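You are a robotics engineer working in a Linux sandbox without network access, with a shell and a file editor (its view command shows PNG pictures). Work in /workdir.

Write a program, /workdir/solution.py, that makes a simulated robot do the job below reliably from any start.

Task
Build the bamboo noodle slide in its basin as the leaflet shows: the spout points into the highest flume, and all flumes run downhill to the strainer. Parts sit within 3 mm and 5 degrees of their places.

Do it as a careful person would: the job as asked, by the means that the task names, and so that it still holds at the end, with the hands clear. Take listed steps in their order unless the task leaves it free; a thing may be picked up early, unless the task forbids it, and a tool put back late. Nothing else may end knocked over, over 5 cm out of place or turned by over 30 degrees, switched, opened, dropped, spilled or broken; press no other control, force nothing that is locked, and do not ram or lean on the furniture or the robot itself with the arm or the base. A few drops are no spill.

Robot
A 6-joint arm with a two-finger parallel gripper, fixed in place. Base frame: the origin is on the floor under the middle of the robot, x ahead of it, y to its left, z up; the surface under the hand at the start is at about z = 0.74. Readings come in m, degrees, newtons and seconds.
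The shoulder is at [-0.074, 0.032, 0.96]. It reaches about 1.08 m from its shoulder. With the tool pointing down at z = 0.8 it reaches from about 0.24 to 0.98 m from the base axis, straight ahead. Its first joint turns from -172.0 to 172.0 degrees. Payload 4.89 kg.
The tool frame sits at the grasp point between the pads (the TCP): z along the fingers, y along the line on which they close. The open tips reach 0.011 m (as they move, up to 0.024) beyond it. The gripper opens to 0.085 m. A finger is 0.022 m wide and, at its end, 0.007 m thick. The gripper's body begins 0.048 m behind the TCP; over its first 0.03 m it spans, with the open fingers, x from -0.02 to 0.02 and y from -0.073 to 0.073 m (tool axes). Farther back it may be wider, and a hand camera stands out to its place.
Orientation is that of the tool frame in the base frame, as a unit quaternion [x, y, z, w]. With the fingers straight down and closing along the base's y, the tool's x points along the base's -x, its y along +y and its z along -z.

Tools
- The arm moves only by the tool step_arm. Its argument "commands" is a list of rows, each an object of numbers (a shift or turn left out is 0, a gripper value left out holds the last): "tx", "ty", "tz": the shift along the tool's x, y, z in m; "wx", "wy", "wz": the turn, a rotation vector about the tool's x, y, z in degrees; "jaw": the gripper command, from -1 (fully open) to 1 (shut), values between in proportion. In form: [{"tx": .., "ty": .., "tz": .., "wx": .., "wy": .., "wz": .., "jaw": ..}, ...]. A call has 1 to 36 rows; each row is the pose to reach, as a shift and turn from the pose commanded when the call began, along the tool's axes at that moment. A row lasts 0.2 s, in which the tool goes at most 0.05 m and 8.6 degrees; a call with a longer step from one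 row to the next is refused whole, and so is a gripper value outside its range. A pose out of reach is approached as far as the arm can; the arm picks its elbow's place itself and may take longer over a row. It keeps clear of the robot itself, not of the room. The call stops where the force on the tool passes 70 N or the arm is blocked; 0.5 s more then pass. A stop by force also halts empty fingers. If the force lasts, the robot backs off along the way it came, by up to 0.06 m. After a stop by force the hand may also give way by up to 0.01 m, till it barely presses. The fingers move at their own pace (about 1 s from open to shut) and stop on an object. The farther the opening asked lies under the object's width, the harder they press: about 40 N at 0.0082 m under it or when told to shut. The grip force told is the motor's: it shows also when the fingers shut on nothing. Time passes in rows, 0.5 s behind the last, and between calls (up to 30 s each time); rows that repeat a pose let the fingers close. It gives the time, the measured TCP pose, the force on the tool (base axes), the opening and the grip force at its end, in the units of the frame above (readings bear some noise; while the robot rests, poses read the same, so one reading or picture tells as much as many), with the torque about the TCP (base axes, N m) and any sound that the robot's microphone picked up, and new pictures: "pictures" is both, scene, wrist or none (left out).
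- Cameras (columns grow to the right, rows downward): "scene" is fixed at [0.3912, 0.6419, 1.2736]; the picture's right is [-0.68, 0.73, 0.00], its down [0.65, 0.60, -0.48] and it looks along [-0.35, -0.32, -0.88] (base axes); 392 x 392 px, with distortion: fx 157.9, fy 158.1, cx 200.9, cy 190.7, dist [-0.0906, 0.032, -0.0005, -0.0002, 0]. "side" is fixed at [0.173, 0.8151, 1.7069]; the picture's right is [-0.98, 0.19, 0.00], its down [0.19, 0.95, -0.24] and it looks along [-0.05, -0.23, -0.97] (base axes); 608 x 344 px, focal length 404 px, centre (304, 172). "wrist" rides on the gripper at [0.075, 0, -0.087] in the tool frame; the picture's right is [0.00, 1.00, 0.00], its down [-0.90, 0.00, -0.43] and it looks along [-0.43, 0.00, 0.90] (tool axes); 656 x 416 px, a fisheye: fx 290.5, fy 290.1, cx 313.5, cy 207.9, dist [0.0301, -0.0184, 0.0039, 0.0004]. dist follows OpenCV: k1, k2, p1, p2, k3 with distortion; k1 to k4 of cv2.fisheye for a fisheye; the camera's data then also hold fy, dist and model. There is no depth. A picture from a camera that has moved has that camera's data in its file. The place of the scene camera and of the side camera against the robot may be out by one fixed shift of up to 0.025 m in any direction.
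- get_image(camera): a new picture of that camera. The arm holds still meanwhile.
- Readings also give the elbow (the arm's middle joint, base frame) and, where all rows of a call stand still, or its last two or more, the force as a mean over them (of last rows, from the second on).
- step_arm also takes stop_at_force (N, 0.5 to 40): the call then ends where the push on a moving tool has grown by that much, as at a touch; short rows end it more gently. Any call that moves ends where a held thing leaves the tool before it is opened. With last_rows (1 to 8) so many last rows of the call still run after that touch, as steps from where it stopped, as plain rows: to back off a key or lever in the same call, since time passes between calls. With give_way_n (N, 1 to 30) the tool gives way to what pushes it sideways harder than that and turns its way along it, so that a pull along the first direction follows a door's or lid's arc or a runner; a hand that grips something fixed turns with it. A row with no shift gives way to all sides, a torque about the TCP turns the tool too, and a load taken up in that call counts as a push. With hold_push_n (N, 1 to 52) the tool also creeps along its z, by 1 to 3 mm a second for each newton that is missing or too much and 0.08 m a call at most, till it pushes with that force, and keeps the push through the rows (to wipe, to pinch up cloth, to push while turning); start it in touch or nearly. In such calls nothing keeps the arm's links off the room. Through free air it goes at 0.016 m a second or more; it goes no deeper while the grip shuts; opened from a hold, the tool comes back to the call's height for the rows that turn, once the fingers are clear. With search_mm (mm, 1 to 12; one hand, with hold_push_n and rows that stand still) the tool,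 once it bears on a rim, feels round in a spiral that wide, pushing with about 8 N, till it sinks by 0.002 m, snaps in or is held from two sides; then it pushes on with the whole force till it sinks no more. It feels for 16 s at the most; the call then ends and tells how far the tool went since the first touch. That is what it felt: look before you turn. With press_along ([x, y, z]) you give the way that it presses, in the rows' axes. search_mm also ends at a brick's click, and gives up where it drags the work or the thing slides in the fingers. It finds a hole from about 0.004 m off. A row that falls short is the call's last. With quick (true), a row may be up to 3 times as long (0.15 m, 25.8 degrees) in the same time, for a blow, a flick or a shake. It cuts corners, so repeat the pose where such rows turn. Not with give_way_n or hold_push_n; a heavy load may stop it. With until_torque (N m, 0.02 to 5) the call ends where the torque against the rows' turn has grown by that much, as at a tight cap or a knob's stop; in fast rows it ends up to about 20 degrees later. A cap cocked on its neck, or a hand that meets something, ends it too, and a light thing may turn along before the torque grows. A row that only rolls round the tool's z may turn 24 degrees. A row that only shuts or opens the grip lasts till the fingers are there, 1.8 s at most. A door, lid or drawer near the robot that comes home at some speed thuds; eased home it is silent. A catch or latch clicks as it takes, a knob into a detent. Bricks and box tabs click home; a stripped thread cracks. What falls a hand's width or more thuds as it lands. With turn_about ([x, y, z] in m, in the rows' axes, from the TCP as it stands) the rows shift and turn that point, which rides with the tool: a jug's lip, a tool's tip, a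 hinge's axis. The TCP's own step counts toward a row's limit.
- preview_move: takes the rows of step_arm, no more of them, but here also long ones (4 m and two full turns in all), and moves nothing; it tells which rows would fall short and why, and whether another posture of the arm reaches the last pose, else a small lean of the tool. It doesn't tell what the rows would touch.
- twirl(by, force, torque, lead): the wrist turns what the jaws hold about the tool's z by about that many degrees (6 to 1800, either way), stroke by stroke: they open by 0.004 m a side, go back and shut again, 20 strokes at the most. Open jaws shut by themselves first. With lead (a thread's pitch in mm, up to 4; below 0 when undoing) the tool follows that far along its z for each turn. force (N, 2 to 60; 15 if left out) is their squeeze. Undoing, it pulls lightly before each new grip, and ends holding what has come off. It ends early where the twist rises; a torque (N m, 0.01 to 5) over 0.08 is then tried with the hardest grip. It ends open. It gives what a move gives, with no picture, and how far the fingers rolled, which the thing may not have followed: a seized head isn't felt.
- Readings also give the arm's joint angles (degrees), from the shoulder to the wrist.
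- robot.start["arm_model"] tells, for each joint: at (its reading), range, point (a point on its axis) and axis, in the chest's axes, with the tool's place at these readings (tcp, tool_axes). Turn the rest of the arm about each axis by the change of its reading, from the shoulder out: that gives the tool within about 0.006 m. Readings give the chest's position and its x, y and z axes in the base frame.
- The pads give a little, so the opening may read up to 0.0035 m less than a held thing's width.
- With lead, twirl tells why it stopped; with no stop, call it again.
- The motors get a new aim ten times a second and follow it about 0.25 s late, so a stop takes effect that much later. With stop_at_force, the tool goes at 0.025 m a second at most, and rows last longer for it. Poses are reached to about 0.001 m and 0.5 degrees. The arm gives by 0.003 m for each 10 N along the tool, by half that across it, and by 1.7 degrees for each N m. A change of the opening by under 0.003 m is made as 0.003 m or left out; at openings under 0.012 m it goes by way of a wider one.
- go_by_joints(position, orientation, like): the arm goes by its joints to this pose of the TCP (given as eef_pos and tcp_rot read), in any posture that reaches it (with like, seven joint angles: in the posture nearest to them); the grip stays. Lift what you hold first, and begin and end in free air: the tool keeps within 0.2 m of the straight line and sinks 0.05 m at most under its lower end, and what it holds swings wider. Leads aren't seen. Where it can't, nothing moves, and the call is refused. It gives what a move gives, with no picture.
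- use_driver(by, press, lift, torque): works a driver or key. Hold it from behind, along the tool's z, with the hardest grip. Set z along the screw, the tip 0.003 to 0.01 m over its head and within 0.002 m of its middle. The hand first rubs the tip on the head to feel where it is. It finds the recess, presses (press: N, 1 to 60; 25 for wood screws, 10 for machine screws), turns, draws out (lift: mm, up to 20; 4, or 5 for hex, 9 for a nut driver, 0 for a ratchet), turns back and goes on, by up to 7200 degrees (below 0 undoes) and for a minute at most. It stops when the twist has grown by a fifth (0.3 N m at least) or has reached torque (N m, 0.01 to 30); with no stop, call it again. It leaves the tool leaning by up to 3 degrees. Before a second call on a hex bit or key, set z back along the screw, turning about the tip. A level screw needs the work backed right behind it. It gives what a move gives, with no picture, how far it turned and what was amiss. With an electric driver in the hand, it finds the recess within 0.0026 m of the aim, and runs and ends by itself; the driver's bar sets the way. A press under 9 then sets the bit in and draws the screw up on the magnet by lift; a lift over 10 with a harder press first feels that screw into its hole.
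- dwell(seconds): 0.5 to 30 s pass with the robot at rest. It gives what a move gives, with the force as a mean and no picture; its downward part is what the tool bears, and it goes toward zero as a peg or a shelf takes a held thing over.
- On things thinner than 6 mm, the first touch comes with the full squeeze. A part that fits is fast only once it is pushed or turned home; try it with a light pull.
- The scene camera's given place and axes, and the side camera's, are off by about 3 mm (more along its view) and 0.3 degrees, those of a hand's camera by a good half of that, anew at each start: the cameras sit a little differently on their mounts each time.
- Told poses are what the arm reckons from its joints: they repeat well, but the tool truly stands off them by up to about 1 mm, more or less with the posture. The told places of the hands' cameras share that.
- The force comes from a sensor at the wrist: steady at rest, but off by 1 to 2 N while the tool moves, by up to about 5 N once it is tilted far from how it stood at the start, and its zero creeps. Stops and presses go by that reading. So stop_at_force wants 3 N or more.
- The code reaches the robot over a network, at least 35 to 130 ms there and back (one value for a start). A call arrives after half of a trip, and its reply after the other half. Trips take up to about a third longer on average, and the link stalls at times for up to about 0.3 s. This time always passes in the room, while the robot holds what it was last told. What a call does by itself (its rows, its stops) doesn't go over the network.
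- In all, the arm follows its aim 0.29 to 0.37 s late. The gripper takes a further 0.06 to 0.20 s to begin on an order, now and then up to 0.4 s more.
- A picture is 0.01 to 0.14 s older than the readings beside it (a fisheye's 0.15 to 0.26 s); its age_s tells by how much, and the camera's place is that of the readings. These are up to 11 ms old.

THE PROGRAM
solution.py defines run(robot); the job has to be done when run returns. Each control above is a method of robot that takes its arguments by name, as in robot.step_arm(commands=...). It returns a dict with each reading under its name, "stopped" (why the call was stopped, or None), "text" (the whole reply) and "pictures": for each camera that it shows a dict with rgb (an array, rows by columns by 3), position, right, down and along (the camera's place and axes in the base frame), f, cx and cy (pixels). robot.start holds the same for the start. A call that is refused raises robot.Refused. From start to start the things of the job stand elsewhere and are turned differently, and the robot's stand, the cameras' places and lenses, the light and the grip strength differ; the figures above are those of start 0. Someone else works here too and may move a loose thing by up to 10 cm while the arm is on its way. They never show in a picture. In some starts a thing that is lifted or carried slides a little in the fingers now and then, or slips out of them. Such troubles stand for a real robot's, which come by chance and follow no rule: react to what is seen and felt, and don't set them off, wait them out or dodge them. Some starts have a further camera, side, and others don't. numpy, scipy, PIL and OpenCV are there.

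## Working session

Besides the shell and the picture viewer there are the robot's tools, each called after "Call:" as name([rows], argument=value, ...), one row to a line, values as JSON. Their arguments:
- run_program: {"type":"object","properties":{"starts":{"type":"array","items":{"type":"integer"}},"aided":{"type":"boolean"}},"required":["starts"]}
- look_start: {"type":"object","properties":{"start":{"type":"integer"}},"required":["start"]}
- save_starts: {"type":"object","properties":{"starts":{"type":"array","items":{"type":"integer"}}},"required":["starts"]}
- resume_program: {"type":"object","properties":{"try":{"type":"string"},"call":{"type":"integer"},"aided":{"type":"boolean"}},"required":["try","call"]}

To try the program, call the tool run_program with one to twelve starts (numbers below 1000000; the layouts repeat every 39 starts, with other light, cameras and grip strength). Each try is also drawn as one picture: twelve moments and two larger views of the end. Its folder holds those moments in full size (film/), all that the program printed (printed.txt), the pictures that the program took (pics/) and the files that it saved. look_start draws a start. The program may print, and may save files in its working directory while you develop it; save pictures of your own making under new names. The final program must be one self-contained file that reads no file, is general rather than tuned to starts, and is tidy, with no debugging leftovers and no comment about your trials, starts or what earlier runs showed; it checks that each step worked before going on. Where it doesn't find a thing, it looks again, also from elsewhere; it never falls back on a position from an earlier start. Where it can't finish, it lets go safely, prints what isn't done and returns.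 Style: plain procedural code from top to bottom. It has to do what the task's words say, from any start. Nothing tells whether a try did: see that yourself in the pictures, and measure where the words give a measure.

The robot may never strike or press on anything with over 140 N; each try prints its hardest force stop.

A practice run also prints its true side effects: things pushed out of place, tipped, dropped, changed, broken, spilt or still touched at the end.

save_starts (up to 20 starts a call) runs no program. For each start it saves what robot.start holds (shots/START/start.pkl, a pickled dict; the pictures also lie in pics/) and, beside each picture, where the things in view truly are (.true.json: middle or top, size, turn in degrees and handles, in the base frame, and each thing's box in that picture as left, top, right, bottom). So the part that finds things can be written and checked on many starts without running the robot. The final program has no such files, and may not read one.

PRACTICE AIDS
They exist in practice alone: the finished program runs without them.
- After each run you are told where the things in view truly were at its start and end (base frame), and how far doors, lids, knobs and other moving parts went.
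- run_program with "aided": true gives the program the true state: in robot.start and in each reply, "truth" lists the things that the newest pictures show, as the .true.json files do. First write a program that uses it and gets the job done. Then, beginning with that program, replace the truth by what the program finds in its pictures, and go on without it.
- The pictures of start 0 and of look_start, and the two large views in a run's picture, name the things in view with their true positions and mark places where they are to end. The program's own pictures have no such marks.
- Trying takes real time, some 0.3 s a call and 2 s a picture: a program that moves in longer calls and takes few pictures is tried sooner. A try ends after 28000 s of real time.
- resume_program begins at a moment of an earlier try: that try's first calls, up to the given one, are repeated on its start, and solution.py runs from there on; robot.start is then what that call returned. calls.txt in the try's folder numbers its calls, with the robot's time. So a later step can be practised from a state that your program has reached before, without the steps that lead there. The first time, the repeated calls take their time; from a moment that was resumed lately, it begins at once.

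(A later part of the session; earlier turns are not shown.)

```bash
cd /workdir && cat src/a_model.py src/b_plan.py
```

```text
"""Builds the bamboo noodle slide in its basin, in the order of the leaflet.

The wrist camera finds the parts and measures them, on the table and in the
hand.  Every move is checked against a model of the hand, the arm and the
table.  Lengths are in metres, angles in degrees.
"""
import functools

import cv2
import numpy as np
from scipy import ndimage
from scipy.spatial.transform import Rotation

# ---------------------------------------------------------------- the kit
# A part's frame has its origin in the middle of its underside and z up.
# A flume's x runs downhill, the cup's x along its spout.
POST_HEIGHT = {"short post": 0.028, "medium post": 0.070, "tall post": 0.112, "riser": 0.168}
POST_RADIUS = 0.013
PEG_HEIGHT = 0.011
FLUME_RIM = 0.0429
FLUME_SLOPE = 0.098
FLUME_FOOT = 0.040
FLUME_WALL = -0.0735  # the closed upper end
WIDTH = {**{kind: 0.026 for kind in POST_HEIGHT}, "flume": 0.042, "spout cup": 0.040, "strainer": 0.056}
ROUND = [*POST_HEIGHT, "strainer"]
BY_SIZE = ["flume", "strainer", "spout cup", "riser", "tall post", "medium post", "short post"]
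BASIN_SIZE = np.array([0.256, 0.211])
BASIN_FLOOR = 0.008
BASIN_PEGS = np.array([(78, -68), (-2, -68), (88, -26), (88, 54), (46, 62), (-34, 62), (-95, 62)]) / 1000
BASIN_RING = np.array([-0.059, -0.062])

# The leaflet's steps: part, place in the basin, height over its floor, turn.
STEPS = [
    ("strainer", BASIN_RING, 0.0, None),
    ("short post", BASIN_PEGS[0], 0.0, None),
    ("short post", BASIN_PEGS[1], 0.0, None),
    ("flume", BASIN_PEGS[0:2].mean(0), POST_HEIGHT["short post"], 180),
    ("medium post", BASIN_PEGS[2], 0.0, None),
    ("medium post", BASIN_PEGS[3], 0.0, None),
    ("flume", BASIN_PEGS[2:4].mean(0), POST_HEIGHT["medium post"], -90),
    ("tall post", BASIN_PEGS[4], 0.0, None),
    ("tall post", BASIN_PEGS[5], 0.0, None),
    ("flume", BASIN_PEGS[4:6].mean(0), POST_HEIGHT["tall post"], 0),
    ("riser", BASIN_PEGS[6], 0.0, None),
    ("spout cup", BASIN_PEGS[6], POST_HEIGHT["riser"], 0),
]

RESTS_UNDER = {1: 3, 2: 3, 4: 6, 5: 6, 7: 9, 8: 9, 10: 11}

# How a part rests when it has tipped over: turns about z, y and x.
TIPPED = {**{kind: [(0, 90, 0)] for kind in ROUND}, "flume": [(0, 0, 78), (0, 0, -78)],
          "spout cup": [(73, 90, 0), (-73, 90, 0)]}

# How far off a first guess of a pose may be, in mm along and degrees about x, y and z.
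STANDING = (10, 10, 0, 0, 0, 10)
FALLEN = (10, 10, 6, 10, 10, 10)
SEATED = (1, 1, 4, 2, 2, 4)
MOUNT = (2, 2, 2, 0.2, 0.2, 0.2)

# ---------------------------------------------------------------- the robot
OPEN = 0.085
TABLE_HEIGHT = 0.74
UPPER_ARM, FOREARM, ARM_OFFSET, WRIST_LINK, TOOL_LENGTH = 0.425, 0.392, 0.134, 0.100, 0.242
CAMERA = np.array([0.075, 0, -0.087])
MAST = np.array([-0.135, -0.185])  # from the first joint's axis
APPROACH, RELEASE = 0.016, 0.010  # how much wider than a part the fingers open
HOVER, LIFT, SIGHT, NEAR = 0.055, 0.018, 0.035, 0.016  # heights over a grasp or a place
HIGH = 0.33
NUDGES = np.array([(0, 0, 0), (0, 0, 0), (2, 0, 0), (-2, 0, 0), (0, 2, 0), (0, -2, 0)]) / 1000

# Stands for pictures: along the basin, toward the leaflet, over the table, and the hand's turn.
OVERVIEW = [(0.17, 0.04, HIGH, 0), (0.17, -0.12, HIGH, 0), (0, -0.10, HIGH, 0), (-0.17, -0.12, HIGH, 0),
            (-0.17, 0.04, HIGH, 0)]
SECOND_LOOKS = [[(x, y, 0.26, yaw) for x, y, yaw in ((-0.22, 0.05, 45), (-0.22, -0.18, 0), (0, -0.22, 0),
                                                     (0.22, -0.18, 0), (0.22, 0.05, -45), (0, 0, 0))],
                [(x, y, HIGH, yaw) for x, y, yaw in ((0.15, 0, -90), (0.15, -0.2, -90), (0, -0.1, -90),
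                                                     (0, -0.1, 90), (-0.15, -0.2, 90), (-0.15, 0, 90))]]
CLOSE_LOOKS = [(0, 0, 0.17, yaw) for yaw in (-70, 0, 90)]
UP = np.array([0.0, 0.0, 1.0])
FINGERS_DOWN = np.diag([1.0, -1.0, -1.0])


# ---------------------------------------------------------------- geometry
def turn(axis, degrees):
    return Rotation.from_rotvec(np.multiply.outer(degrees, axis), degrees=True).as_matrix()


def spin(degrees):
    return turn(UP, degrees)


def unit(v):
    return v / np.maximum(np.linalg.norm(v, axis=-1, keepdims=True), 1e-12)


def frame(p=(0, 0, 0), R=np.eye(3)):
    T = np.eye(4)
    T[:3, :3], T[:3, 3] = R, p
    return T


def shifted(T, shift):
    return frame(T[:3, 3] + shift, T[:3, :3])


def apply(T, points):
    return points @ T[:3, :3].T + T[:3, 3]


def angle_between(a, b):
    return np.degrees(np.arccos(np.clip(np.sum(unit(a) * unit(b), axis=-1), -1, 1)))


def heading(v):
    return np.degrees(np.arctan2(v[..., 1], v[..., 0]))


def wrap(degrees):
    return (degrees + 180) % 360 - 180


def plane_grid(centre, radius, pitch, z):
    steps = np.arange(-radius, radius + pitch / 2, pitch)
    x, y = np.meshgrid(centre[0] + steps, centre[1] + steps)
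    return np.dstack([x, y, np.full(x.shape, z)])


def circle(radius, z, n, centre=(0, 0)):
    a = (np.arange(n) + 0.5) * 2 * np.pi / n
    return np.stack([centre[0] + radius * np.cos(a), centre[1] + radius * np.sin(a), np.full(n, z)], 1)


# ---------------------------------------------------------------- room for the hand
def tip_travel(width):
    """How far the fingertips have come forward at this opening."""
    return np.sqrt(0.0575 ** 2 - (width / 2 - 0.005) ** 2) - 0.0436


def hand_boxes(width):
    """Middles and half sizes of boxes that cover the hand, in the tool frame."""
    e, h = tip_travel(width), width / 2
    boxes = [(-0.020, 0.020, -0.040, 0.040, -0.100, -0.048), (-0.039, 0.039, -0.028, 0.028, -0.24, -0.085),
             (-0.028, 0.028, -0.039, 0.039, -0.24, -0.085), (0.030, 0.100, -0.020, 0.020, -0.135, -0.078),
             (-0.058, -0.030, -0.025, 0.025, -0.125, -0.078)]
    for x, inner, outer, back, front in ((0.011, h, h + 0.008, e - 0.005, e + 0.011),
                                         (0.011, h, h + 0.014, e - 0.027, e - 0.005),
                                         (0.020, h, h + 0.031, -0.055, e - 0.025),
                                         (0.015, 0.030, 0.072, -0.097, -0.048)):
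        boxes += [(-x, x, inner, outer, back, front), (-x, x, -outer, -inner, back, front)]
    boxes = np.array(boxes)
    return (boxes[:, 1::2] + boxes[:, ::2]) / 2, (boxes[:, 1::2] - boxes[:, ::2]) / 2


def balls(kind, T):
    """Rows of x, y, z and radius that cover a thing at the pose T."""
    if kind in POST_HEIGHT:
        rows = [(0, 0, z, POST_RADIUS) for z in np.arange(POST_HEIGHT[kind] - 0.002, 0.004, -0.007)]
    elif kind == "flume":
        rows = [(x, y, FLUME_RIM - x * FLUME_SLOPE - z, 0.008) for x in np.linspace(-0.069, 0.069, 15)
                for y, z in ((-0.014, 0.006), (0, 0.013), (0.014, 0.006))]
        rows += [(x, 0, 0.011, 0.013) for x in (-FLUME_FOOT, FLUME_FOOT)]
    elif kind == "spout cup":
        rows = [(*p, 0.008) for z in (0.007, 0.023, 0.039) for p in circle(0.013, z, 9)]
        rows += [(x, 0, 0.030 - 0.3 * x, 0.007) for x in (0.025, 0.035, 0.044)]
    elif kind == "strainer":
        rows = [(*p, 0.008) for z in (0.007, 0.027) for p in circle(0.021, z, 14)]
    elif kind == "basin":
        rows = [(x, y, 0.017, 0.005) for x in np.linspace(-0.128, 0.128, 33) for y in (-0.107, 0.107)]
        rows += [(x, y, 0.017, 0.005) for x in (-0.129, 0.129) for y in np.linspace(-0.1, 0.1, 26)]
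        rows += [(x, y, 0.014, 0.006) for x, y in BASIN_PEGS]
    elif kind == "leaflet":
        rows = [(x, 0.589 * s + 0.022, 0.808 * s - 0.016, 0.032) for x in np.linspace(-0.185, 0.185, 14)
                for s in np.linspace(0.02, 0.305, 11)]
        rows += [(0, 50.193, 0.2, 50)]  # the wall that it leans on
    else:  # the robot's stand and foot
        rows = [(x, 0.080, -0.175, 0.03) for x in np.linspace(-0.15, 0.085, 9)]
        rows += [(0.085, y, -0.175, 0.03) for y in np.linspace(-0.2, 0.05, 9)]
        rows += [(0, 0, z, 0.08) for z in (-0.12, -0.06, 0.0)]
    rows = np.array(rows, float)
    rows[:, :3] = apply(T, rows[:, :3])
    return rows


def things_but(world, *left_out):
    """The known things, without some."""
    things = [world["basin"], world["leaflet"], *world["parts"]]
    return [thing for thing in things if thing and not any(thing is other for other in left_out)]


def obstacles(world, without=None):
    rows = [balls(thing["kind"], thing["pose"]) for thing in things_but(world, without)]
    return np.vstack([balls("stand", frame(world["shoulder"])), *rows])


def arm_posture(world, poses):
    """For tool poses: whether the arm reaches them, its first and last joint, and points on its wrist."""
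    z = poses[:, :3, 2]
    wrist = poses[:, :3, 3] - TOOL_LENGTH * z - world["shoulder"]
    radius = np.maximum(np.hypot(wrist[:, 0], wrist[:, 1]), ARM_OFFSET + 1e-6)
    first = np.arctan2(wrist[:, 1], wrist[:, 0]) - np.arcsin(ARM_OFFSET / radius)
    out = np.stack([np.cos(first), np.sin(first), 0 * first], 1)
    side = np.cross(UP, out)
    link = np.cross(side, z)
    bend = np.linalg.norm(link, axis=1)
    link = unit(link)
    last = np.degrees(np.arctan2(-np.sum(link * poses[:, :3, 1], 1), np.sum(link * poses[:, :3, 0], 1)))
    forearm_end = wrist + WRIST_LINK * link - ARM_OFFSET * side
    ahead, reach = np.sum(forearm_end * out, 1), np.linalg.norm(forearm_end, axis=1)
    cosine = (UPPER_ARM ** 2 + reach ** 2 - FOREARM ** 2) / (2 * UPPER_ARM * reach)
    elbow = UPPER_ARM * np.sin(np.arctan2(ahead, forearm_end[:, 2]) - np.arccos(np.clip(cosine, -1, 1)))
    mast_ahead, mast_side = out[:, :2] @ MAST, side[:, :2] @ MAST
    mast_gap = np.hypot(np.maximum(np.minimum(elbow, 0) - mast_ahead, 0), mast_side - np.clip(mast_side, 0, 0.14))
    good = ((reach > 0.162) & (reach < 0.806) & (ahead > 0.06) & (np.abs(last) < 168)
            & (bend > 0.35) & (mast_gap > 0.116))
    joints = np.stack([wrist, wrist + WRIST_LINK * link, forearm_end], 1) + world["shoulder"]
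    return good, np.degrees(first), last, joints


def clearance(world, poses, width, things, load=None):
    """The smallest gap between the things and the hand, the wrist or the load, for each tool pose."""
    middle, half = hand_boxes(width)
    gaps = np.full(len(poses), 0.04)
    for i, (T, joints) in enumerate(zip(poses, arm_posture(world, poses)[3])):
        local = (things[:, :3] - T[:3, 3]) @ T[:3, :3]
        near = np.all(np.abs(local - (0.02, 0, -0.1)) < np.add((0.11, 0.10, 0.16), things[:, 3:]), axis=1)
        if near.any():
            d = np.abs(local[near, None] - middle) - half
            d = np.linalg.norm(np.maximum(d, 0), axis=2) + np.minimum(d.max(2), 0) - things[near, 3:]
            gaps[i] = min(gaps[i], d.min())
        d = np.linalg.norm(things[:, None, :3] - joints, axis=2) - things[:, 3:] - 0.065
        gaps[i] = min(gaps[i], d.min(), joints[:, 2].min() - 0.065 - world["table"])
        if load is not None:
            near = np.all((local > load[:, :3].min(0) - 0.08) & (local < load[:, :3].max(0) + 0.08), axis=1)
            if near.any():
                d = np.linalg.norm(local[near, None] - load[:, :3], axis=2) - things[near, 3:] - load[:, 3]
                gaps[i] = min(gaps[i], d.min())
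    return gaps


def height_over_table(world, poses, width, load=None):
    middle, half = hand_boxes(width)
    up = poses[:, 2, :3]
    low = (up @ middle.T - np.abs(up) @ half.T).min(1)
    if load is not None:
        low = np.minimum(low, (up @ load[:, :3].T - load[:, 3]).min(1))
    return poses[:, 2, 3] + low - world["table"]


# ---------------------------------------------------------------- routes
def to_state(world, T):
    """A tool pose as position, lean and turn, with the turn in the range of the last joint."""
    back = -T[:3, 2]
    lean = unit(np.cross(UP, back)) * angle_between(UP, back)
    yaw = heading(Rotation.from_rotvec(-lean, degrees=True).apply(T[:3, 0]))
    _, first, last, _ = arm_posture(world, T[None])
    near = 180 + first[0] - last[0]
    return np.r_[T[:3, 3], lean[:2], near + wrap(yaw - near)]


def to_poses(states):
    poses = np.tile(np.eye(4), (len(states), 1, 1))
    lean = Rotation.from_rotvec(states[:, 3:6] * (1, 1, 0), degrees=True).as_matrix()
    poses[:, :3, :3], poses[:, :3, 3] = lean @ spin(states[:, 5]) @ FINGERS_DOWN, states[:, :3]
    return poses


def between(a, b, step, step_turn, ease=False):
    """Tool poses on the way from state a (left out) to state b."""
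    d = b - a
    n = int(np.ceil(max(np.linalg.norm(d[:3]) / step, (np.hypot(d[3], d[4]) + abs(d[5])) / step_turn, 1)))
    t = np.arange(1, n + 1) / n
    return to_poses(a + np.outer(t * t * (3 - 2 * t) if ease else t, d))


def find_route(world, start, goal, width, things, load=None):
    """States that lead up, across and down from one tool pose to another, or None."""
    margin = 0.015
    a, b = to_state(world, start), to_state(world, goal)
    at_ends = np.minimum(clearance(world, np.array([start, goal]), width, things, load) - 0.001, margin)
    needs = (at_ends[0], margin, at_ends[1])
    rng = np.random.default_rng(0)
    low, high = sorted((a[2], b[2]))
    heights = np.r_[np.arange(low, high, 0.02), np.arange(high, max(high + 0.01, 1.16), 0.015)]
    if load is None:  # an empty hand goes over all parts, should one have been moved
        heights = sorted(heights, key=lambda z: max(z - world["table"] - 0.23, 9 * (world["table"] + 0.23 - z)))
    for z in heights:
        checks = 0
        for k in range(25):
            via = np.array([a, b])
            via[:, 2] = np.maximum(via[:, 2], z)
            via[:, :2] += rng.normal(0, 0.005 * k, (2, 2)) * (rng.random((2, 1)) < 0.7)
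            path = [a, *via, b]
            legs = {i: between(path[i], path[i + 1], 0.015, 8) for i in (1, 0, 2)
                    if np.abs(path[i + 1] - path[i]).max() > 1e-6}
            if not all(arm_posture(world, leg)[0].all() for leg in legs.values()):
                continue
            if 1 in legs and height_over_table(world, legs[1], width, load).min() < 0.010:
                break
            if all(clearance(world, leg[part::4], width, things, load).min(initial=1) >= needs[i]
                   for part in range(4) for i, leg in legs.items()):
                return [a] + [path[i + 1] for i in sorted(legs)]
            checks += 1
            if k == 0 or checks == 3:
                break
    return None


# ---------------------------------------------------------------- grasps and plans
@functools.cache
def grasps(kind, tipped):
    """Tool poses in the frame of a part, the width that they grip, and how awkward each is.

    A part that has tipped over is taken with the fingertips and at a slant, so that the hand can stand it up.
    """
    around, leans, rolls, shifts = range(0, 360, 10), (0, 12, -12, 24, -24), (0,), [(0, 0)]
    width, bite = WIDTH[kind], 0.019  # the fingertips reach that far past the spot
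    if tipped:
        leans, bite = (40, -40, 50, -50, 60, -60, 70, -70, 85, -85), 0.010
        if kind in POST_HEIGHT:
            spot, bite = frame((POST_HEIGHT[kind] - 0.012) * UP), 0.003
            shifts += [(0, -z) for z in (0.02, 0.045, 0.07) if z < POST_HEIGHT[kind] - 0.03]
        elif kind == "flume":
            spot = frame(FLUME_RIM * UP, turn((0, 1, 0), np.degrees(FLUME_SLOPE))) @ frame((FLUME_WALL, 0, 0))
            around, leans, width = (90, -90), (20, -20, 28, -28, 36, -36), 0.004
        else:
            spot = frame((0.027 if kind == "strainer" else 0.043) * UP)
    elif kind in POST_HEIGHT:
        spot, leans = frame(max(POST_HEIGHT[kind] - 0.014, 0.025) * UP), leans + (36, -36)
        shifts += [(0, 0.008)] if kind != "short post" else []
    elif kind == "flume":
        spot, around, rolls = frame((FLUME_RIM + 0.003) * UP), (0, 180), (0, 8, -8, 16, -16)
        shifts += [(x, -x * FLUME_SLOPE) for x in (0.015, -0.015, 0.03, -0.03)]
    elif kind == "spout cup":
        spot, around = frame(0.038 * UP), (0, 180, 20, -20, 160, -160, 40, -40, 140, -140)
    else:
        spot = frame(0.032 * UP)
    yaw, lean, roll, x, z = np.array([(y, l, r, *s) for y in around for l in leans for r in rolls for s in shifts]).T
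    holds = np.tile(np.eye(4), (len(yaw), 1, 1))
    holds[:, :3, :3] = spin(yaw) @ turn((0, 1, 0), lean) @ turn((1, 0, 0), roll) @ FINGERS_DOWN
    holds[:, :3, 3] = np.stack([x, 0 * x, z], 1) - (tip_travel(width) + 0.011 - bite) * holds[:, :3, 2]
    spout_hidden = (kind == "spout cup") * (np.abs(wrap(yaw)) > 90)
    return spot @ holds, width, 0.15 * np.abs(lean) + 0.5 * np.abs(roll) + 150 * np.hypot(x, z) + 4 * spout_hidden


def step_pose(world, step):
    _, xy, z, yaw = STEPS[step]
    return world["basin"]["pose"] @ frame((*xy, BASIN_FLOOR + z), spin(yaw or 0))


def alike(kind, pose):
    """The poses in which an upright part looks the same as in this one."""
    return np.array([pose @ frame(R=spin(yaw)) for yaw in (range(0, 360, 15) if kind in ROUND else [0])])


def room_above(world, poses, width, things, way=UP):
    """The smallest gap on the straight way down to each tool pose; negative where the arm can't go."""
    gaps = np.full(len(poses), 0.04)
    for height in (0, HOVER, HOVER / 2):
        live = np.flatnonzero(gaps > 0)
        raised = poses.copy()
        raised[:, :3, 3] += height * way
        raised = raised[live]
        good = arm_posture(world, raised)[0] & (height_over_table(world, raised, width) > 0.003)
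        gaps[live[~good]] = -1
        gaps[live[good]] = np.minimum(gaps[live[good]], clearance(world, raised[good], width, things))
    return gaps


def sight(tool, target, things):
    """From 0 to 1: how well the things keep out of the camera's line of sight to a point."""
    line = np.linspace(target, apply(tool, CAMERA), 16)[3:]
    return np.clip(gap_between(np.c_[line, np.zeros(len(line))], things) / 0.012, 0, 1)


def best_goal(world, goals, hold, width, things, tool):
    """The goal with most room, the best sight and the least turn from a tool pose, and its merit; or None."""
    places = goals @ hold
    room = room_above(world, places, width + RELEASE, things)
    merits = 1000 * np.minimum(room, 0.008)
    merits -= 0.01 * np.abs(arm_posture(world, places)[2] - arm_posture(world, tool[None])[2])
    merits[room <= 0.002] = -np.inf
    for i in np.flatnonzero(room > 0.002):
        merits[i] += 3 * sight(shifted(places[i], NEAR * UP), goals[i, :3, 3] + NEAR * UP, things)
    return (goals[np.argmax(merits)], merits.max()) if room.max() > 0.002 else None


def plan_transfer(world, part, goals):
    """The best way to hold a part so as to take it and set it down at one of the goals, or None."""
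    things = obstacles(world, part)
    tipped = part["pose"][2, 2] < 0.7
    holds, width, awkward = grasps(part["kind"], tipped)
    picks = part["pose"] @ holds
    ways = -picks[:, :3, 2] if tipped else np.tile(UP, (len(picks), 1))
    gaps = room_above(world, picks, width + APPROACH, things, ways)
    merits = 1000 * np.minimum(gaps, 0.010) - awkward - 0.005 * np.abs(arm_posture(world, picks)[2])
    merits -= 100 * tipped * np.abs(picks[:, 2, 1])  # the fingers should close level
    for tried in part.get("tried", []):  # another side is worth a try where one has failed
        merits -= 5 * (np.sum(picks[:, :3, :3] * tried[:3, :3], (1, 2)) > 2.7)
    for i in np.flatnonzero(gaps > 0.002):
        merits[i] += sum(2 * sight(shifted(picks[i], z * ways[i]), picks[i, :3, 3], things) for z in (0, HOVER))
    plans = []
    for i in [i for i in np.argsort(-merits) if gaps[i] > 0.002]:
        best = best_goal(world, goals, holds[i], width, things, picks[i])
        if best:
            plans.append({"part": part, "hold": holds[i], "way": ways[i], "width": width, "goals": goals,
                          "goal": best[0], "merit": merits[i] + best[1]})
        if len(plans) == 30:
            break
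    for plan in sorted(plans, key=lambda plan: -plan["merit"]):
        pick, place = part["pose"] @ plan["hold"], plan["goal"] @ plan["hold"]
        load = balls(part["kind"], np.linalg.inv(plan["hold"]))
        hover = shifted(pick, HOVER * plan["way"])
        if (find_route(world, shifted(pick, LIFT * UP), shifted(place, SIGHT * UP), width, things, load)
                and find_route(world, world["tool"], hover, width + APPROACH, obstacles(world))):
            return plan
    return None


def gap_between(a, b):
    """The smallest gap between two sets of balls."""
    return (np.linalg.norm(a[:, None, :3] - b[:, :3], axis=2) - a[:, 3:] - b[:, 3]).min()


def off_basin(world, pose):
    """How far outside the basin's walls a pose lies."""
    return np.max(np.abs(np.linalg.inv(world["basin"]["pose"]) @ pose)[:2, 3] - BASIN_SIZE / 2)


def plan_step(world, step):
    """The best plan that brings a loose part straight to the place of a step, or None."""
    kind, pose = STEPS[step][0], step_pose(world, step)
    space = np.vstack([balls(kind, shifted(pose, z * UP)) for z in (0, SIGHT / 2, SIGHT)])
    loose = [part for part in world["parts"] if part["step"] is None]
    in_the_way = [part for part in loose if gap_between(space, balls(part["kind"], part["pose"])) < 0.002]
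    plans = [plan_transfer(world, part, alike(kind, pose)) for part in loose
             if part["kind"] == kind and all(other is part for other in in_the_way)]
    plans = [{**plan, "step": step} for plan in plans if plan]
    urgency = 200 if kind == "flume" else 20  # what lies next to the basin gets hemmed in as the slide grows
    return max(plans, key=lambda plan: plan["merit"] - urgency * off_basin(world, plan["part"]["pose"]), default=None)


def free_places(world, part):
    """Upright poses for a part on the table, where the kit lay; those with most room around come first."""
    things = obstacles(world, part)
    things = things[things[:, 2] - things[:, 3] < world["table"] + 0.2]
    ranked = []
    for cell in plane_grid(world["basin"]["pose"][:3, 3], 0.36, 0.03, world["table"]).reshape(-1, 3):
        if off_basin(world, frame(cell)) < 0.025:
            continue
        for yaw in [0] if part["kind"] in ROUND else range(0, 360, 30):
            pose = frame(cell, spin(yaw))
            space = balls(part["kind"], pose)
            if all(cv2.pointPolygonTest(world["kit area"], point, False) > 0 for point in space[::3, :2].tolist()):
                ranked.append((min(gap_between(space[::2], things), 0.05)
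                               - 0.05 * np.linalg.norm(cell - part["pose"][:3, 3]), pose))
    return [pose for merit, pose in sorted(ranked, key=lambda entry: -entry[0]) if merit > 0]


def covered(world, part):
    """Whether another part sits on this one."""
    return part["step"] is not None and any(other["step"] == RESTS_UNDER.get(part["step"], -1) for other in world["parts"])


def plan_detour(world, step):
    """A plan to set a part aside, the step's own or one in its way, after which the step can be done; or None."""
    kind = STEPS[step][0]
    wanted = [part for part in world["parts"] if part["kind"] == kind and part["step"] is None]
    spots = [part["pose"][:3, 3] for part in wanted] + [step_pose(world, step)[:3, 3]]
    movable = [part for part in world["parts"] if not covered(world, part)]
    movable.sort(key=lambda part: (part["step"] is not None, np.linalg.norm(spots - part["pose"][:3, 3], axis=1).min()))
    for part in movable:
        others = [other for other in world["parts"] if other is not part]
        if not any(part is other for other in wanted) and not plan_step({**world, "parts": others}, step):
            continue
        for pose in free_places(world, part)[:30]:
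            plan = plan_transfer(world, part, alike(part["kind"], pose))
            if plan and plan_step({**world, "parts": others + [{**part, "pose": pose, "step": None}]}, step):
                return {**plan, "step": None}
    return None
```

```bash
cd /workdir && cat src/c_move.py src/d_shape.py src/e_see.py
```

```text
# ---------------------------------------------------------------- moving
class Setback(Exception):
    """Things are not as they were thought to be."""


def tool_pose(reply):
    return frame(reply["eef_pos"], Rotation.from_quat(reply["tcp_rot"]).as_matrix())


def forget(world, part):
    world["parts"] = [other for other in world["parts"] if other is not part]


def take_in(world, reply):
    world["tool"], world["opening"] = tool_pose(reply), reply["gripper_width"]
    if world["held"]:
        world["held"]["pose"] = world["tool"] @ world["in hand"]
        if world["opening"] < world["grip"] - min(0.008, 0.6 * world["grip"]):
            lost, world["held"] = world["held"], None
            forget(world, lost)
            raise Setback(f"the {lost['kind']} slipped out of the fingers")


def send(robot, world, poses, opening=None, **options):
    """Runs through tool poses, one a row.  True where nothing stopped the arm."""
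    for first in range(0, len(poses), 20):
        rows = []
        for T in np.linalg.inv(world["tool"]) @ np.array(poses[first:first + 20]):
            values = np.r_[T[:3, 3], Rotation.from_matrix(T[:3, :3]).as_rotvec(degrees=True)]
            rows.append(dict(zip(("tx", "ty", "tz", "wx", "wy", "wz"), values.tolist())))
            if opening is not None:
                rows[-1]["jaw"] = float(np.clip(1 - 2 * opening / OPEN, -1, 1))
        try:
            reply = robot.step_arm(commands=rows, **options)
        except robot.Refused as refusal:
            raise Setback(f"a move was refused ({refusal})") from None
        take_in(world, reply)
        if reply["stopped"] or "stopped in row" in reply["text"] or "out of reach" in reply["text"]:
            return False
    return True


def glide(robot, world, goal):
    """A straight, eased move."""
    poses = between(to_state(world, world["tool"]), to_state(world, goal), 0.015, 5, ease=True)
    if not send(robot, world, [*poses, goal]):
        raise Setback("the arm was stopped")


def feel_down(robot, world, depth, force, way=UP):
    """Lowers the hand slowly.  True where it came to bear on something."""
    steps = np.linspace(0, depth, int(depth / 0.003) + 2)[1:]
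    return not send(robot, world, [shifted(world["tool"], -z * way) for z in steps], stop_at_force=force)


def rise(robot, world, height):
    glide(robot, world, shifted(world["tool"], height * UP))


def travel(robot, world, goal, opening=None):
    """Goes to a tool pose by a way that keeps the hand and its load clear.  False where there is none."""
    held = world["held"]
    load = balls(held["kind"], world["in hand"]) if held else None
    route = find_route(world, world["tool"], goal, max(world["opening"], opening or 0), obstacles(world, held), load)
    if route is None:
        return False
    poses = [T for a, b in zip(route, route[1:]) for T in between(a, b, 0.022 if held else 0.031, 5, ease=True)]
    if not send(robot, world, [*poses, goal], opening):
        raise Setback("the arm was stopped")
    return True


def set_opening(robot, world, opening):
    send(robot, world, [world["tool"]], opening)


# ---------------------------------------------------------------- shapes
# A surface is a pair of arrays: quadrilaterals and their colours.  Profiles are in mm.
GREEN, STRAW, BROWN, WHITE, GREY, PAPER = range(1, 7)


def skin(grid, colours, T=np.eye(4)):
    """The bands between the rows of a grid of points, cut up into short pieces."""
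    rows, paints = [grid[0]], []
    for a, b, colour in zip(grid, grid[1:], colours):
        n = int(np.linalg.norm(b - a, axis=1).max() // 9) + 1
        rows += [a + (b - a) * k / n for k in range(1, n + 1)]
        paints += [colour] * n
    grid = apply(T, np.array(rows) / 1000)
    quads = np.stack([grid[:-1, :-1], grid[:-1, 1:], grid[1:, 1:], grid[1:, :-1]], 2)
    return quads.reshape(-1, 4, 3), np.repeat(paints, grid.shape[1] - 1)


def lathe(profile, colours, T=np.eye(4), n=24, arc=360):
    """Turns rows of radius and height about z."""
    radius, height = np.array(profile, float).T
    a = np.radians(np.linspace(0, arc, n + 1))
    grid = np.stack([np.outer(radius, np.cos(a)), np.outer(radius, np.sin(a)), np.outer(height, np.ones(n + 1))], 2)
    return skin(grid, np.broadcast_to(colours, len(profile) - 1), T)


def post_surfaces(height):
    profile, colours = [(0, 0), (13, 0)], [GREEN]
    for node in np.arange(34.8, height - 10, 42):
        profile += [(13, node - 2), (13.9, node), (13, node + 2)]
        colours += [GREEN, STRAW, STRAW]
    profile += [(radius, height + z) for radius, z in ((13, 0), (5, 0), (5, 8.2), (3, 10.8), (0, 10.8))]
    return [lathe(profile, colours + [GREEN, GREEN, STRAW, STRAW, STRAW])]


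def flume_surfaces():
    outer, inner, end, wall = 21.1, 17.4, 75.6, -71.5
    T = frame((0.0012, 0, FLUME_RIM), turn((0, 1, 0), 5.6) @ np.array([[0, 0, 1], [-1, 0, 0], [0, -1, 0]]))
    pipe = [(0, -end), (outer, -end), (outer, end), (inner, end), (inner, wall), (0, wall)]
    rim = np.array([[(outer, 0, end), (inner, 0, end)], [(outer, 0, -end), (inner, 0, wall)],
                    [(-outer, 0, -end), (-inner, 0, wall)], [(-outer, 0, end), (-inner, 0, end)]])
    feet = [lathe([(0, 0), (11.9, 0), (11.9, 12), (10.4, 24 - 1000 * x * FLUME_SLOPE)], BROWN, frame((x, 0, 0)))
            for x in (-FLUME_FOOT, FLUME_FOOT)]
    return [lathe(pipe, [STRAW, GREEN, STRAW, STRAW, STRAW], T, 16, 180), skin(rim, [STRAW] * 3, T), *feet]


def basin_surfaces():
    square = np.array([(1, -1), (1, 1), (-1, 1), (-1, -1), (1, -1)])
    square = np.vstack([np.linspace(a, b, 20, endpoint=False) for a, b in zip(square, square[1:])] + [square[:1]])
    loops = [(128.1, 105.6, 0), (128.1, 105.6, 19.5), (124.5, 102.2, 19.5), (124.5, 102.2, 8), (0, 0, 8)]
    tray = skin(np.array([np.c_[square * (x, y), np.full(len(square), z)] for x, y, z in loops]), [GREY] * 4)
    ring = lathe([(28.9, 0), (28.9, 5.9), (25.8, 5.9), (25.8, 0)], WHITE, frame((*BASIN_RING, BASIN_FLOOR)), 36)
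    peg = [(4.6, 0), (4.6, 9.1), (3, 13.3), (0, 13.3)]
    return [tray, ring] + [lathe(peg, WHITE, frame((*xy, BASIN_FLOOR)), 16) for xy in BASIN_PEGS]


def surfaces_of(kind):
    if kind in POST_HEIGHT:
        return post_surfaces(1000 * POST_HEIGHT[kind])
    if kind == "flume":
        return flume_surfaces()
    if kind == "spout cup":
        return [lathe([(0, 0), (20, 0), (20, 45.6), (16.7, 45.6), (16.7, 17.9), (0, 17.9)], BROWN, n=32),
                lathe([(5.4, 19), (5.4, 49), (0, 49)], GREEN, frame((0, 0, 0.0272), turn((0, 1, 0), 100)), 16)]
    if kind == "strainer":
        return [lathe([(0, 0), (22.9, 0), (22.9, 8.2), (27.9, 8.2), (28.6, 34.6), (24, 34.6), (24, 11), (0, 11)],
                      BROWN, n=36)]
    if kind == "basin":
        return basin_surfaces()
    sheet = np.array([[(x, 0.589 * s, 0.808 * s) for x in np.linspace(-210, 210, 29)] for s in (0, 328)])
    return [skin(sheet, [PAPER])]


@functools.cache
def shape(kind):
    """The faces of a thing and their edges, with the face that lies across each edge."""
    quads, colours = (np.concatenate(arrays) for arrays in zip(*surfaces_of(kind)))
    areas = np.cross(quads[:, 2] - quads[:, 0], quads[:, 3] - quads[:, 1]) / 2
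    ends = np.stack([quads, np.roll(quads, -1, 1)], 2).reshape(-1, 2, 3)
    keys = np.unique(np.round(ends.mean(1) * 1e5 + 0.123), axis=0, return_inverse=True)[1].ravel()
    faces = np.arange(len(keys)) // 4
    across = np.where(np.bincount(keys)[keys] == 2, np.bincount(keys, faces)[keys] - faces, faces).astype(int)
    real = np.linalg.norm(ends[:, 1] - ends[:, 0], axis=1) > 1e-5
    return {"quads": quads, "colours": colours, "middles": quads.mean(1), "normals": unit(areas),
            "areas": np.linalg.norm(areas, axis=1), "ends": ends[real], "faces": faces[real], "across": across[real]}


# ---------------------------------------------------------------- pictures
def project(view, points):
    """Columns and rows at which the fisheye shows points of the base frame."""
    p = (points - view["pose"][:3, 3]) @ view["pose"][:3, :3]
    radius = np.hypot(p[..., 0], p[..., 1]) + 1e-12
    angle = np.arctan2(radius, p[..., 2])
    scale = angle * np.polyval([*view["dist"][::-1], 1], np.minimum(angle, 1.4) ** 2) / radius
    return view["centre"] + view["focal"] * p[..., :2] * scale[..., None]


def pick_pixels(image, pixels):
    """Nearest pixels; those outside the picture are taken from its border."""
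    column = np.clip(np.rint(pixels[..., 0]), 0, image.shape[1] - 1).astype(int)
    row = np.clip(np.rint(pixels[..., 1]), 0, image.shape[0] - 1).astype(int)
    return image[row, column]


def ramp(values, low, high):
    return np.clip((values - low) / (high - low), 0, 1)


def without_cast(rgb, where):
    """Evens out red and blue so that the cooler, plain areas of a picture look about grey."""
    red, _, blue = rgb[where & (rgb.min(2) > 40) & (rgb.max(2) < 248)].T.astype(float)
    cast = np.quantile(np.log(red / blue), 0.3) + 0.05 if len(red) else 0
    gains = np.exp(np.clip(cast, -0.25, 0.25) * np.array([-0.5, 0, 0.5]))
    return np.minimum(rgb * gains, 250 * gains.min()).astype(np.float32)


def likeness(rgb):
    """How much each pixel looks plain, green, straw and brown."""
    smooth = cv2.GaussianBlur(rgb, (0, 0), 0.7)
    red, green, blue = np.moveaxis(np.log((smooth + 8) / np.maximum(280 - smooth, 20)), 2, 0)
    yellow = (red + green) / 2 - blue
    hue = np.degrees(np.arctan2(red - green, np.maximum(yellow, 0.01)))
    bamboo = ramp(yellow + 0.25 * np.maximum(green - red - 0.35, 0), 0.18, 0.42)
    warm = bamboo * ramp(hue, -22, -10)
    return np.dstack([1 - bamboo, bamboo * ramp(hue, -8, -20), warm * ramp(hue, 40, 16),
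                      warm * ramp(hue, -8, 13)]).astype(np.float32)


def make_view(reply, mount=np.eye(4)):
    picture = reply["pictures"]["wrist"]
    told = frame(picture["position"], np.column_stack([picture[axis] for axis in ("right", "down", "along")]))
    told[:3, :3] = Rotation.from_matrix(told[:3, :3]).as_matrix()
    view = {"told": told, "pose": told @ mount, "dist": picture["dist"], "centre": np.array([picture["cx"], picture["cy"]]),
            "focal": np.array([picture["f"], picture["fy"]])}
    rows, columns = np.indices(picture["rgb"].shape[:2])
    free = (np.hypot(columns - picture["cx"], rows - picture["cy"]) < 1.1 * picture["f"]).astype(np.uint8)
    free[[0, 1, -2, -1]] = free[:, [0, 1, -2, -1]] = 0
    signs = np.array([(x, y, z) for x in (-1, 1) for y in (-1, 1) for z in (-1, 0, 1)])
    for middle, half in zip(*hand_boxes(reply["gripper_width"])):
        if middle[2] > -0.08:
            corners = project(view, apply(tool_pose(reply), middle + signs * (half + 0.001)))
            cv2.fillConvexPoly(free, cv2.convexHull(np.rint(corners).astype(np.int32)), 0)
    view["free"] = free > 0
    balanced = without_cast(picture["rgb"], view["free"])
    view["likes"] = likeness(balanced)
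    view["light"] = balanced.mean(2)
    view["tones"] = balanced ** 2 @ np.float32([[0.33, 0.9, 0.4], [0.34, -0.9, 0.4], [0.33, 0, -0.8]])
    return view


def extent(view, thing):
    """The corners of the box that a thing takes up in a picture."""
    pixels = project(view, apply(thing["pose"], shape(thing["kind"])["middles"][::5]))
    return pixels.min(0) - 15, pixels.max(0) + 15


def may_glare(colours, normals):
    """The level top of a post can mirror a lamp and lose its colour."""
    return (colours == GREEN) & (normals[:, 2] > 0.95)


def draw(view, things, around):
    """Which face shows in each pixel around some of the things, and what there is to know about those faces."""
    eye = view["pose"][:3, 3]
    boxes = np.array([extent(view, thing) for thing in around]).reshape(-1, 2, 2)
    low, high = np.maximum(boxes[:, 0].min(0, initial=1e4), 0), np.minimum(boxes[:, 1].max(0, initial=0), 700)
    layers = []
    for number, thing in enumerate(things):
        model, T = shape(thing["kind"]), thing["pose"]
        first, last = extent(view, thing)
        if (last < low).any() or (first > high).any():
            continue
        middles, normals = apply(T, model["middles"]), model["normals"] @ T[:3, :3].T
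        ahead = (unit(middles - eye) @ view["pose"][:3, 2] > 0.3) & (np.sum(normals * (eye - middles), 1) > 0)
        layers.append((project(view, apply(T, model["quads"][ahead])), middles[ahead], normals[ahead],
                       model["colours"][ahead], np.full(ahead.sum(), number)))
    layers.append((np.zeros((1, 4, 2)), np.zeros((1, 3)), np.zeros((1, 3)), [0], [-1]))
    corners, middles, normals, colours, owners = (np.concatenate(arrays) for arrays in zip(*layers))
    distance = np.linalg.norm(middles - eye, axis=1) + 0.02 * (colours >= GREY) * (normals[:, 2] > 0.5)
    canvas = np.full(view["free"].shape, -1, np.int32)
    corners = np.rint(corners * 16).astype(np.int32)
    wanted = np.flatnonzero(np.all((corners.max(1) > 16 * low) & (corners.min(1) < 16 * high), axis=1))
    for face in wanted[np.argsort(-distance[wanted])].tolist():
        cv2.fillConvexPoly(canvas, corners[face], face, shift=4)
    return {"faces": canvas, "middles": middles, "normals": normals, "colours": colours, "owners": owners,
            "glossy": may_glare(colours, normals)}


def outline(view, thing, drawing):
    """Visible points on the edges of a thing, the outward direction in the picture, and the colours on both sides."""
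    model, T = shape(thing["kind"]), thing["pose"]
    eye = apply(np.linalg.inv(T), view["pose"][:3, 3])
    front = np.sum(model["normals"] * (eye - model["middles"]), 1) > 0
    own, other = model["faces"], model["across"]
    crease = np.sum(model["normals"][own] * model["normals"][other], 1) < 0.5
    border = (model["colours"][own] != model["colours"][other]) | crease
    live = front[own] & (~front[other] | border & (own < other) | (own == other))
    ends, colours = model["ends"][live], model["colours"][own[live]]
    pixels = project(view, apply(T, ends))
    along = pixels[:, 1] - pixels[:, 0]
    lengths = np.linalg.norm(along, axis=1)
    counts = np.clip(np.ceil(lengths / 3), 1, 8).astype(int)
    edge = np.repeat(np.arange(len(ends)), counts)
    share = (np.arange(len(edge)) - (np.cumsum(counts) - counts)[edge] + 0.5) / counts[edge]
    out = unit(along[edge, ::-1] * (-1, 1))
    places = apply(T, ends[edge, 0] + share[:, None] * (ends[edge, 1] - ends[edge, 0]))
    pixels = project(view, places)
    inner, outer = (pick_pixels(drawing["faces"], pixels + side * out) for side in (-1.5, 1.8))
    visible = np.sum((places - drawing["middles"][outer]) * drawing["normals"][outer], 1) > -0.0007
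    visible &= drawing["colours"][inner] == colours[edge]
    visible &= pick_pixels(view["free"], pixels + 3 * out) & pick_pixels(view["free"], pixels - 3 * out)
    edges = {"places": places, "out": out, "pixels": pixels, "inner": colours[edge],
             "outer": drawing["colours"][outer], "glossy": drawing["glossy"][inner], "lengths": (lengths / counts)[edge]}
    return {name: values[visible] for name, values in edges.items()}


def match_edges(view, edges, reach):
    """How far outward of each drawn edge the picture has one of that sort, and how clear that is."""
    steps = np.arange(-reach - 2.5, reach + 2.6, 0.5)
    at = (edges["pixels"][:, None] + steps[:, None] * edges["out"][:, None]).astype(np.float32)
    tones, likes = (cv2.remap(view[name], at, None, cv2.INTER_LINEAR) for name in ("tones", "likes"))
    change = (tones[:, 2:-6] - tones[:, 6:-2]) / (2 * np.sqrt(tones[..., :1].mean(1, keepdims=True) + 130))
    strength = np.linalg.norm(change, axis=2)
    inner, outer = edges["inner"][:, None], edges["outer"][:, None]
    own = np.take_along_axis(likes, np.where(inner < WHITE, inner, 0)[..., None], 2)[..., 0]
    inside, outside = own[:, :-8], own[:, 8:]
    fitting = np.where((inner == outer) | (inner >= WHITE), inside, np.maximum(inside - 0.85 * outside, 0))
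    fitting *= (inner != WHITE) | (outer == WHITE) | (change[..., 0] > 0)
    peaks = (strength[:, 1:-1] >= strength[:, :-2]) & (strength[:, 1:-1] > strength[:, 2:])
    peaks &= pick_pixels(view["free"], at[:, 5:-5])
    clear = peaks * fitting[:, 1:-1] * strength[:, 1:-1] / (strength[:, 1:-1] + 15) * (strength[:, 1:-1] > 6)
    best = np.argmax(clear * (1 - 0.4 * np.abs(steps[5:-5]) / reach), axis=1)
    rows = np.arange(len(best))
    before, peak, after = (strength[rows, best + k] for k in range(3))
    return steps[5 + best] + 0.25 * (after - before) / np.maximum(2 * peak - before - after, 1e-6), clear[rows, best]


def motion(values):
    """The pose that a shift in mm and a turn in degrees make."""
    return frame(values[:3] / 1000, Rotation.from_rotvec(values[3:6], degrees=True).as_matrix())


def leverage(slopes, places, axes):
    """Pixels that edges move outward for each mm and degree of a motion along and about some axes."""
    return np.hstack([slopes @ axes[:3, :3] / 1000,
                      np.radians(np.cross(places - axes[:3, 3], slopes) @ axes[:3, :3])])


def fit(views, group, others, spread, reaches=(9, 6, 4, 2.5, 2), axes=None, mount_spread=(0,) * 6):
    """Moves a group of things as one until their edges lie on those in the pictures.

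    A spread tells how far off a pose may be, in mm along and degrees about the axes.
    Returns the correction for the camera's mount and how uncertain the group's pose remains.
    """
    axes = frame(group[0]["pose"][:3, 3]) if axes is None else axes
    origins = [np.linalg.inv(axes) @ thing["pose"] for thing in group]
    cameras = [view["pose"] for view in views]
    stiffness = 1 / np.maximum(np.r_[spread, mount_spread], 1e-4) ** 2
    total, information = np.zeros(12), np.diag(stiffness)
    for reach in reaches:
        rows = [np.zeros((0, 14))]
        for view in views:
            drawing = draw(view, group + others, group)
            for thing in group:
                edges = outline(view, thing, drawing)
                if len(edges["out"]) > 3:
                    offsets, clear = match_edges(view, edges, reach)
                    moved = project(view, edges["places"] + 1e-5 * np.eye(3)[:, None]) - edges["pixels"]
                    slopes = np.sum(moved * edges["out"], 2).T / 1e-5
                    trust = np.where((edges["inner"] == edges["outer"]) & (reach > 3), 0.15, 1)
                    trust[edges["inner"] == GREY] = 0.01 if reach > 2 else 0.3  # the wall's edges lie close together
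                    rows.append(np.c_[leverage(slopes, edges["places"], shifted(axes, axes[:3, :3] @ total[:3] / 1000)),
                                      -leverage(slopes, edges["places"], view["pose"]),
                                      offsets, clear * trust * edges["lengths"] / 3])
        rows = np.vstack(rows)
        step = np.zeros(12)
        for scale in reach * np.array([1, 0.5, 0.33, 0.33, 0.33]):
            weights = rows[:, 13] / (1 + ((rows[:, 12] - rows[:, :12] @ step) / scale) ** 2) ** 2
            information = rows[:, :12].T @ (rows[:, :12] * weights[:, None]) + np.diag(stiffness)
            step = np.linalg.solve(information, rows[:, :12].T @ (weights * rows[:, 12]) - stiffness * total)
        total += step
        for thing, origin in zip(group, origins):
            thing["pose"] = axes @ motion(total) @ origin
        for view, camera in zip(views, cameras):
            view["pose"] = camera @ motion(total[6:])
    return motion(total[6:]), np.sqrt(np.diag(np.linalg.inv(information))[:6])


def judge(views, thing, others):
    """How many pixels of a thing should show, the share that has its colours, and the share of its outline found."""
    pixels = coloured = length = found = 0
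    for view in views:
        drawing = draw(view, [thing] + others, [thing])
        shown = (drawing["owners"][drawing["faces"]] == 0) & view["free"]
        faces = drawing["faces"][shown]
        colours = drawing["colours"][faces]
        likes = view["likes"][shown][np.arange(len(faces)), np.where(colours < WHITE, colours, 0)]
        pixels += np.where(drawing["glossy"][faces], likes, 1).sum()
        coloured += likes.sum()
        edges = outline(view, thing, drawing)
        if len(edges["out"]):
            offsets, clear = match_edges(view, edges, 2)
            hits = ramp(clear, 0.05, 0.2) * ramp(np.abs(offsets), 1.8, 0.8)
            counted = edges["lengths"] * np.where(edges["inner"] != edges["outer"], 1, 0.5 * (edges["inner"] < WHITE))
            length += counted @ np.where(edges["glossy"], np.maximum(hits, 0.3), 1)
            found += counted @ hits
    return pixels, coloured / max(pixels, 1), found / max(length, 1)
```

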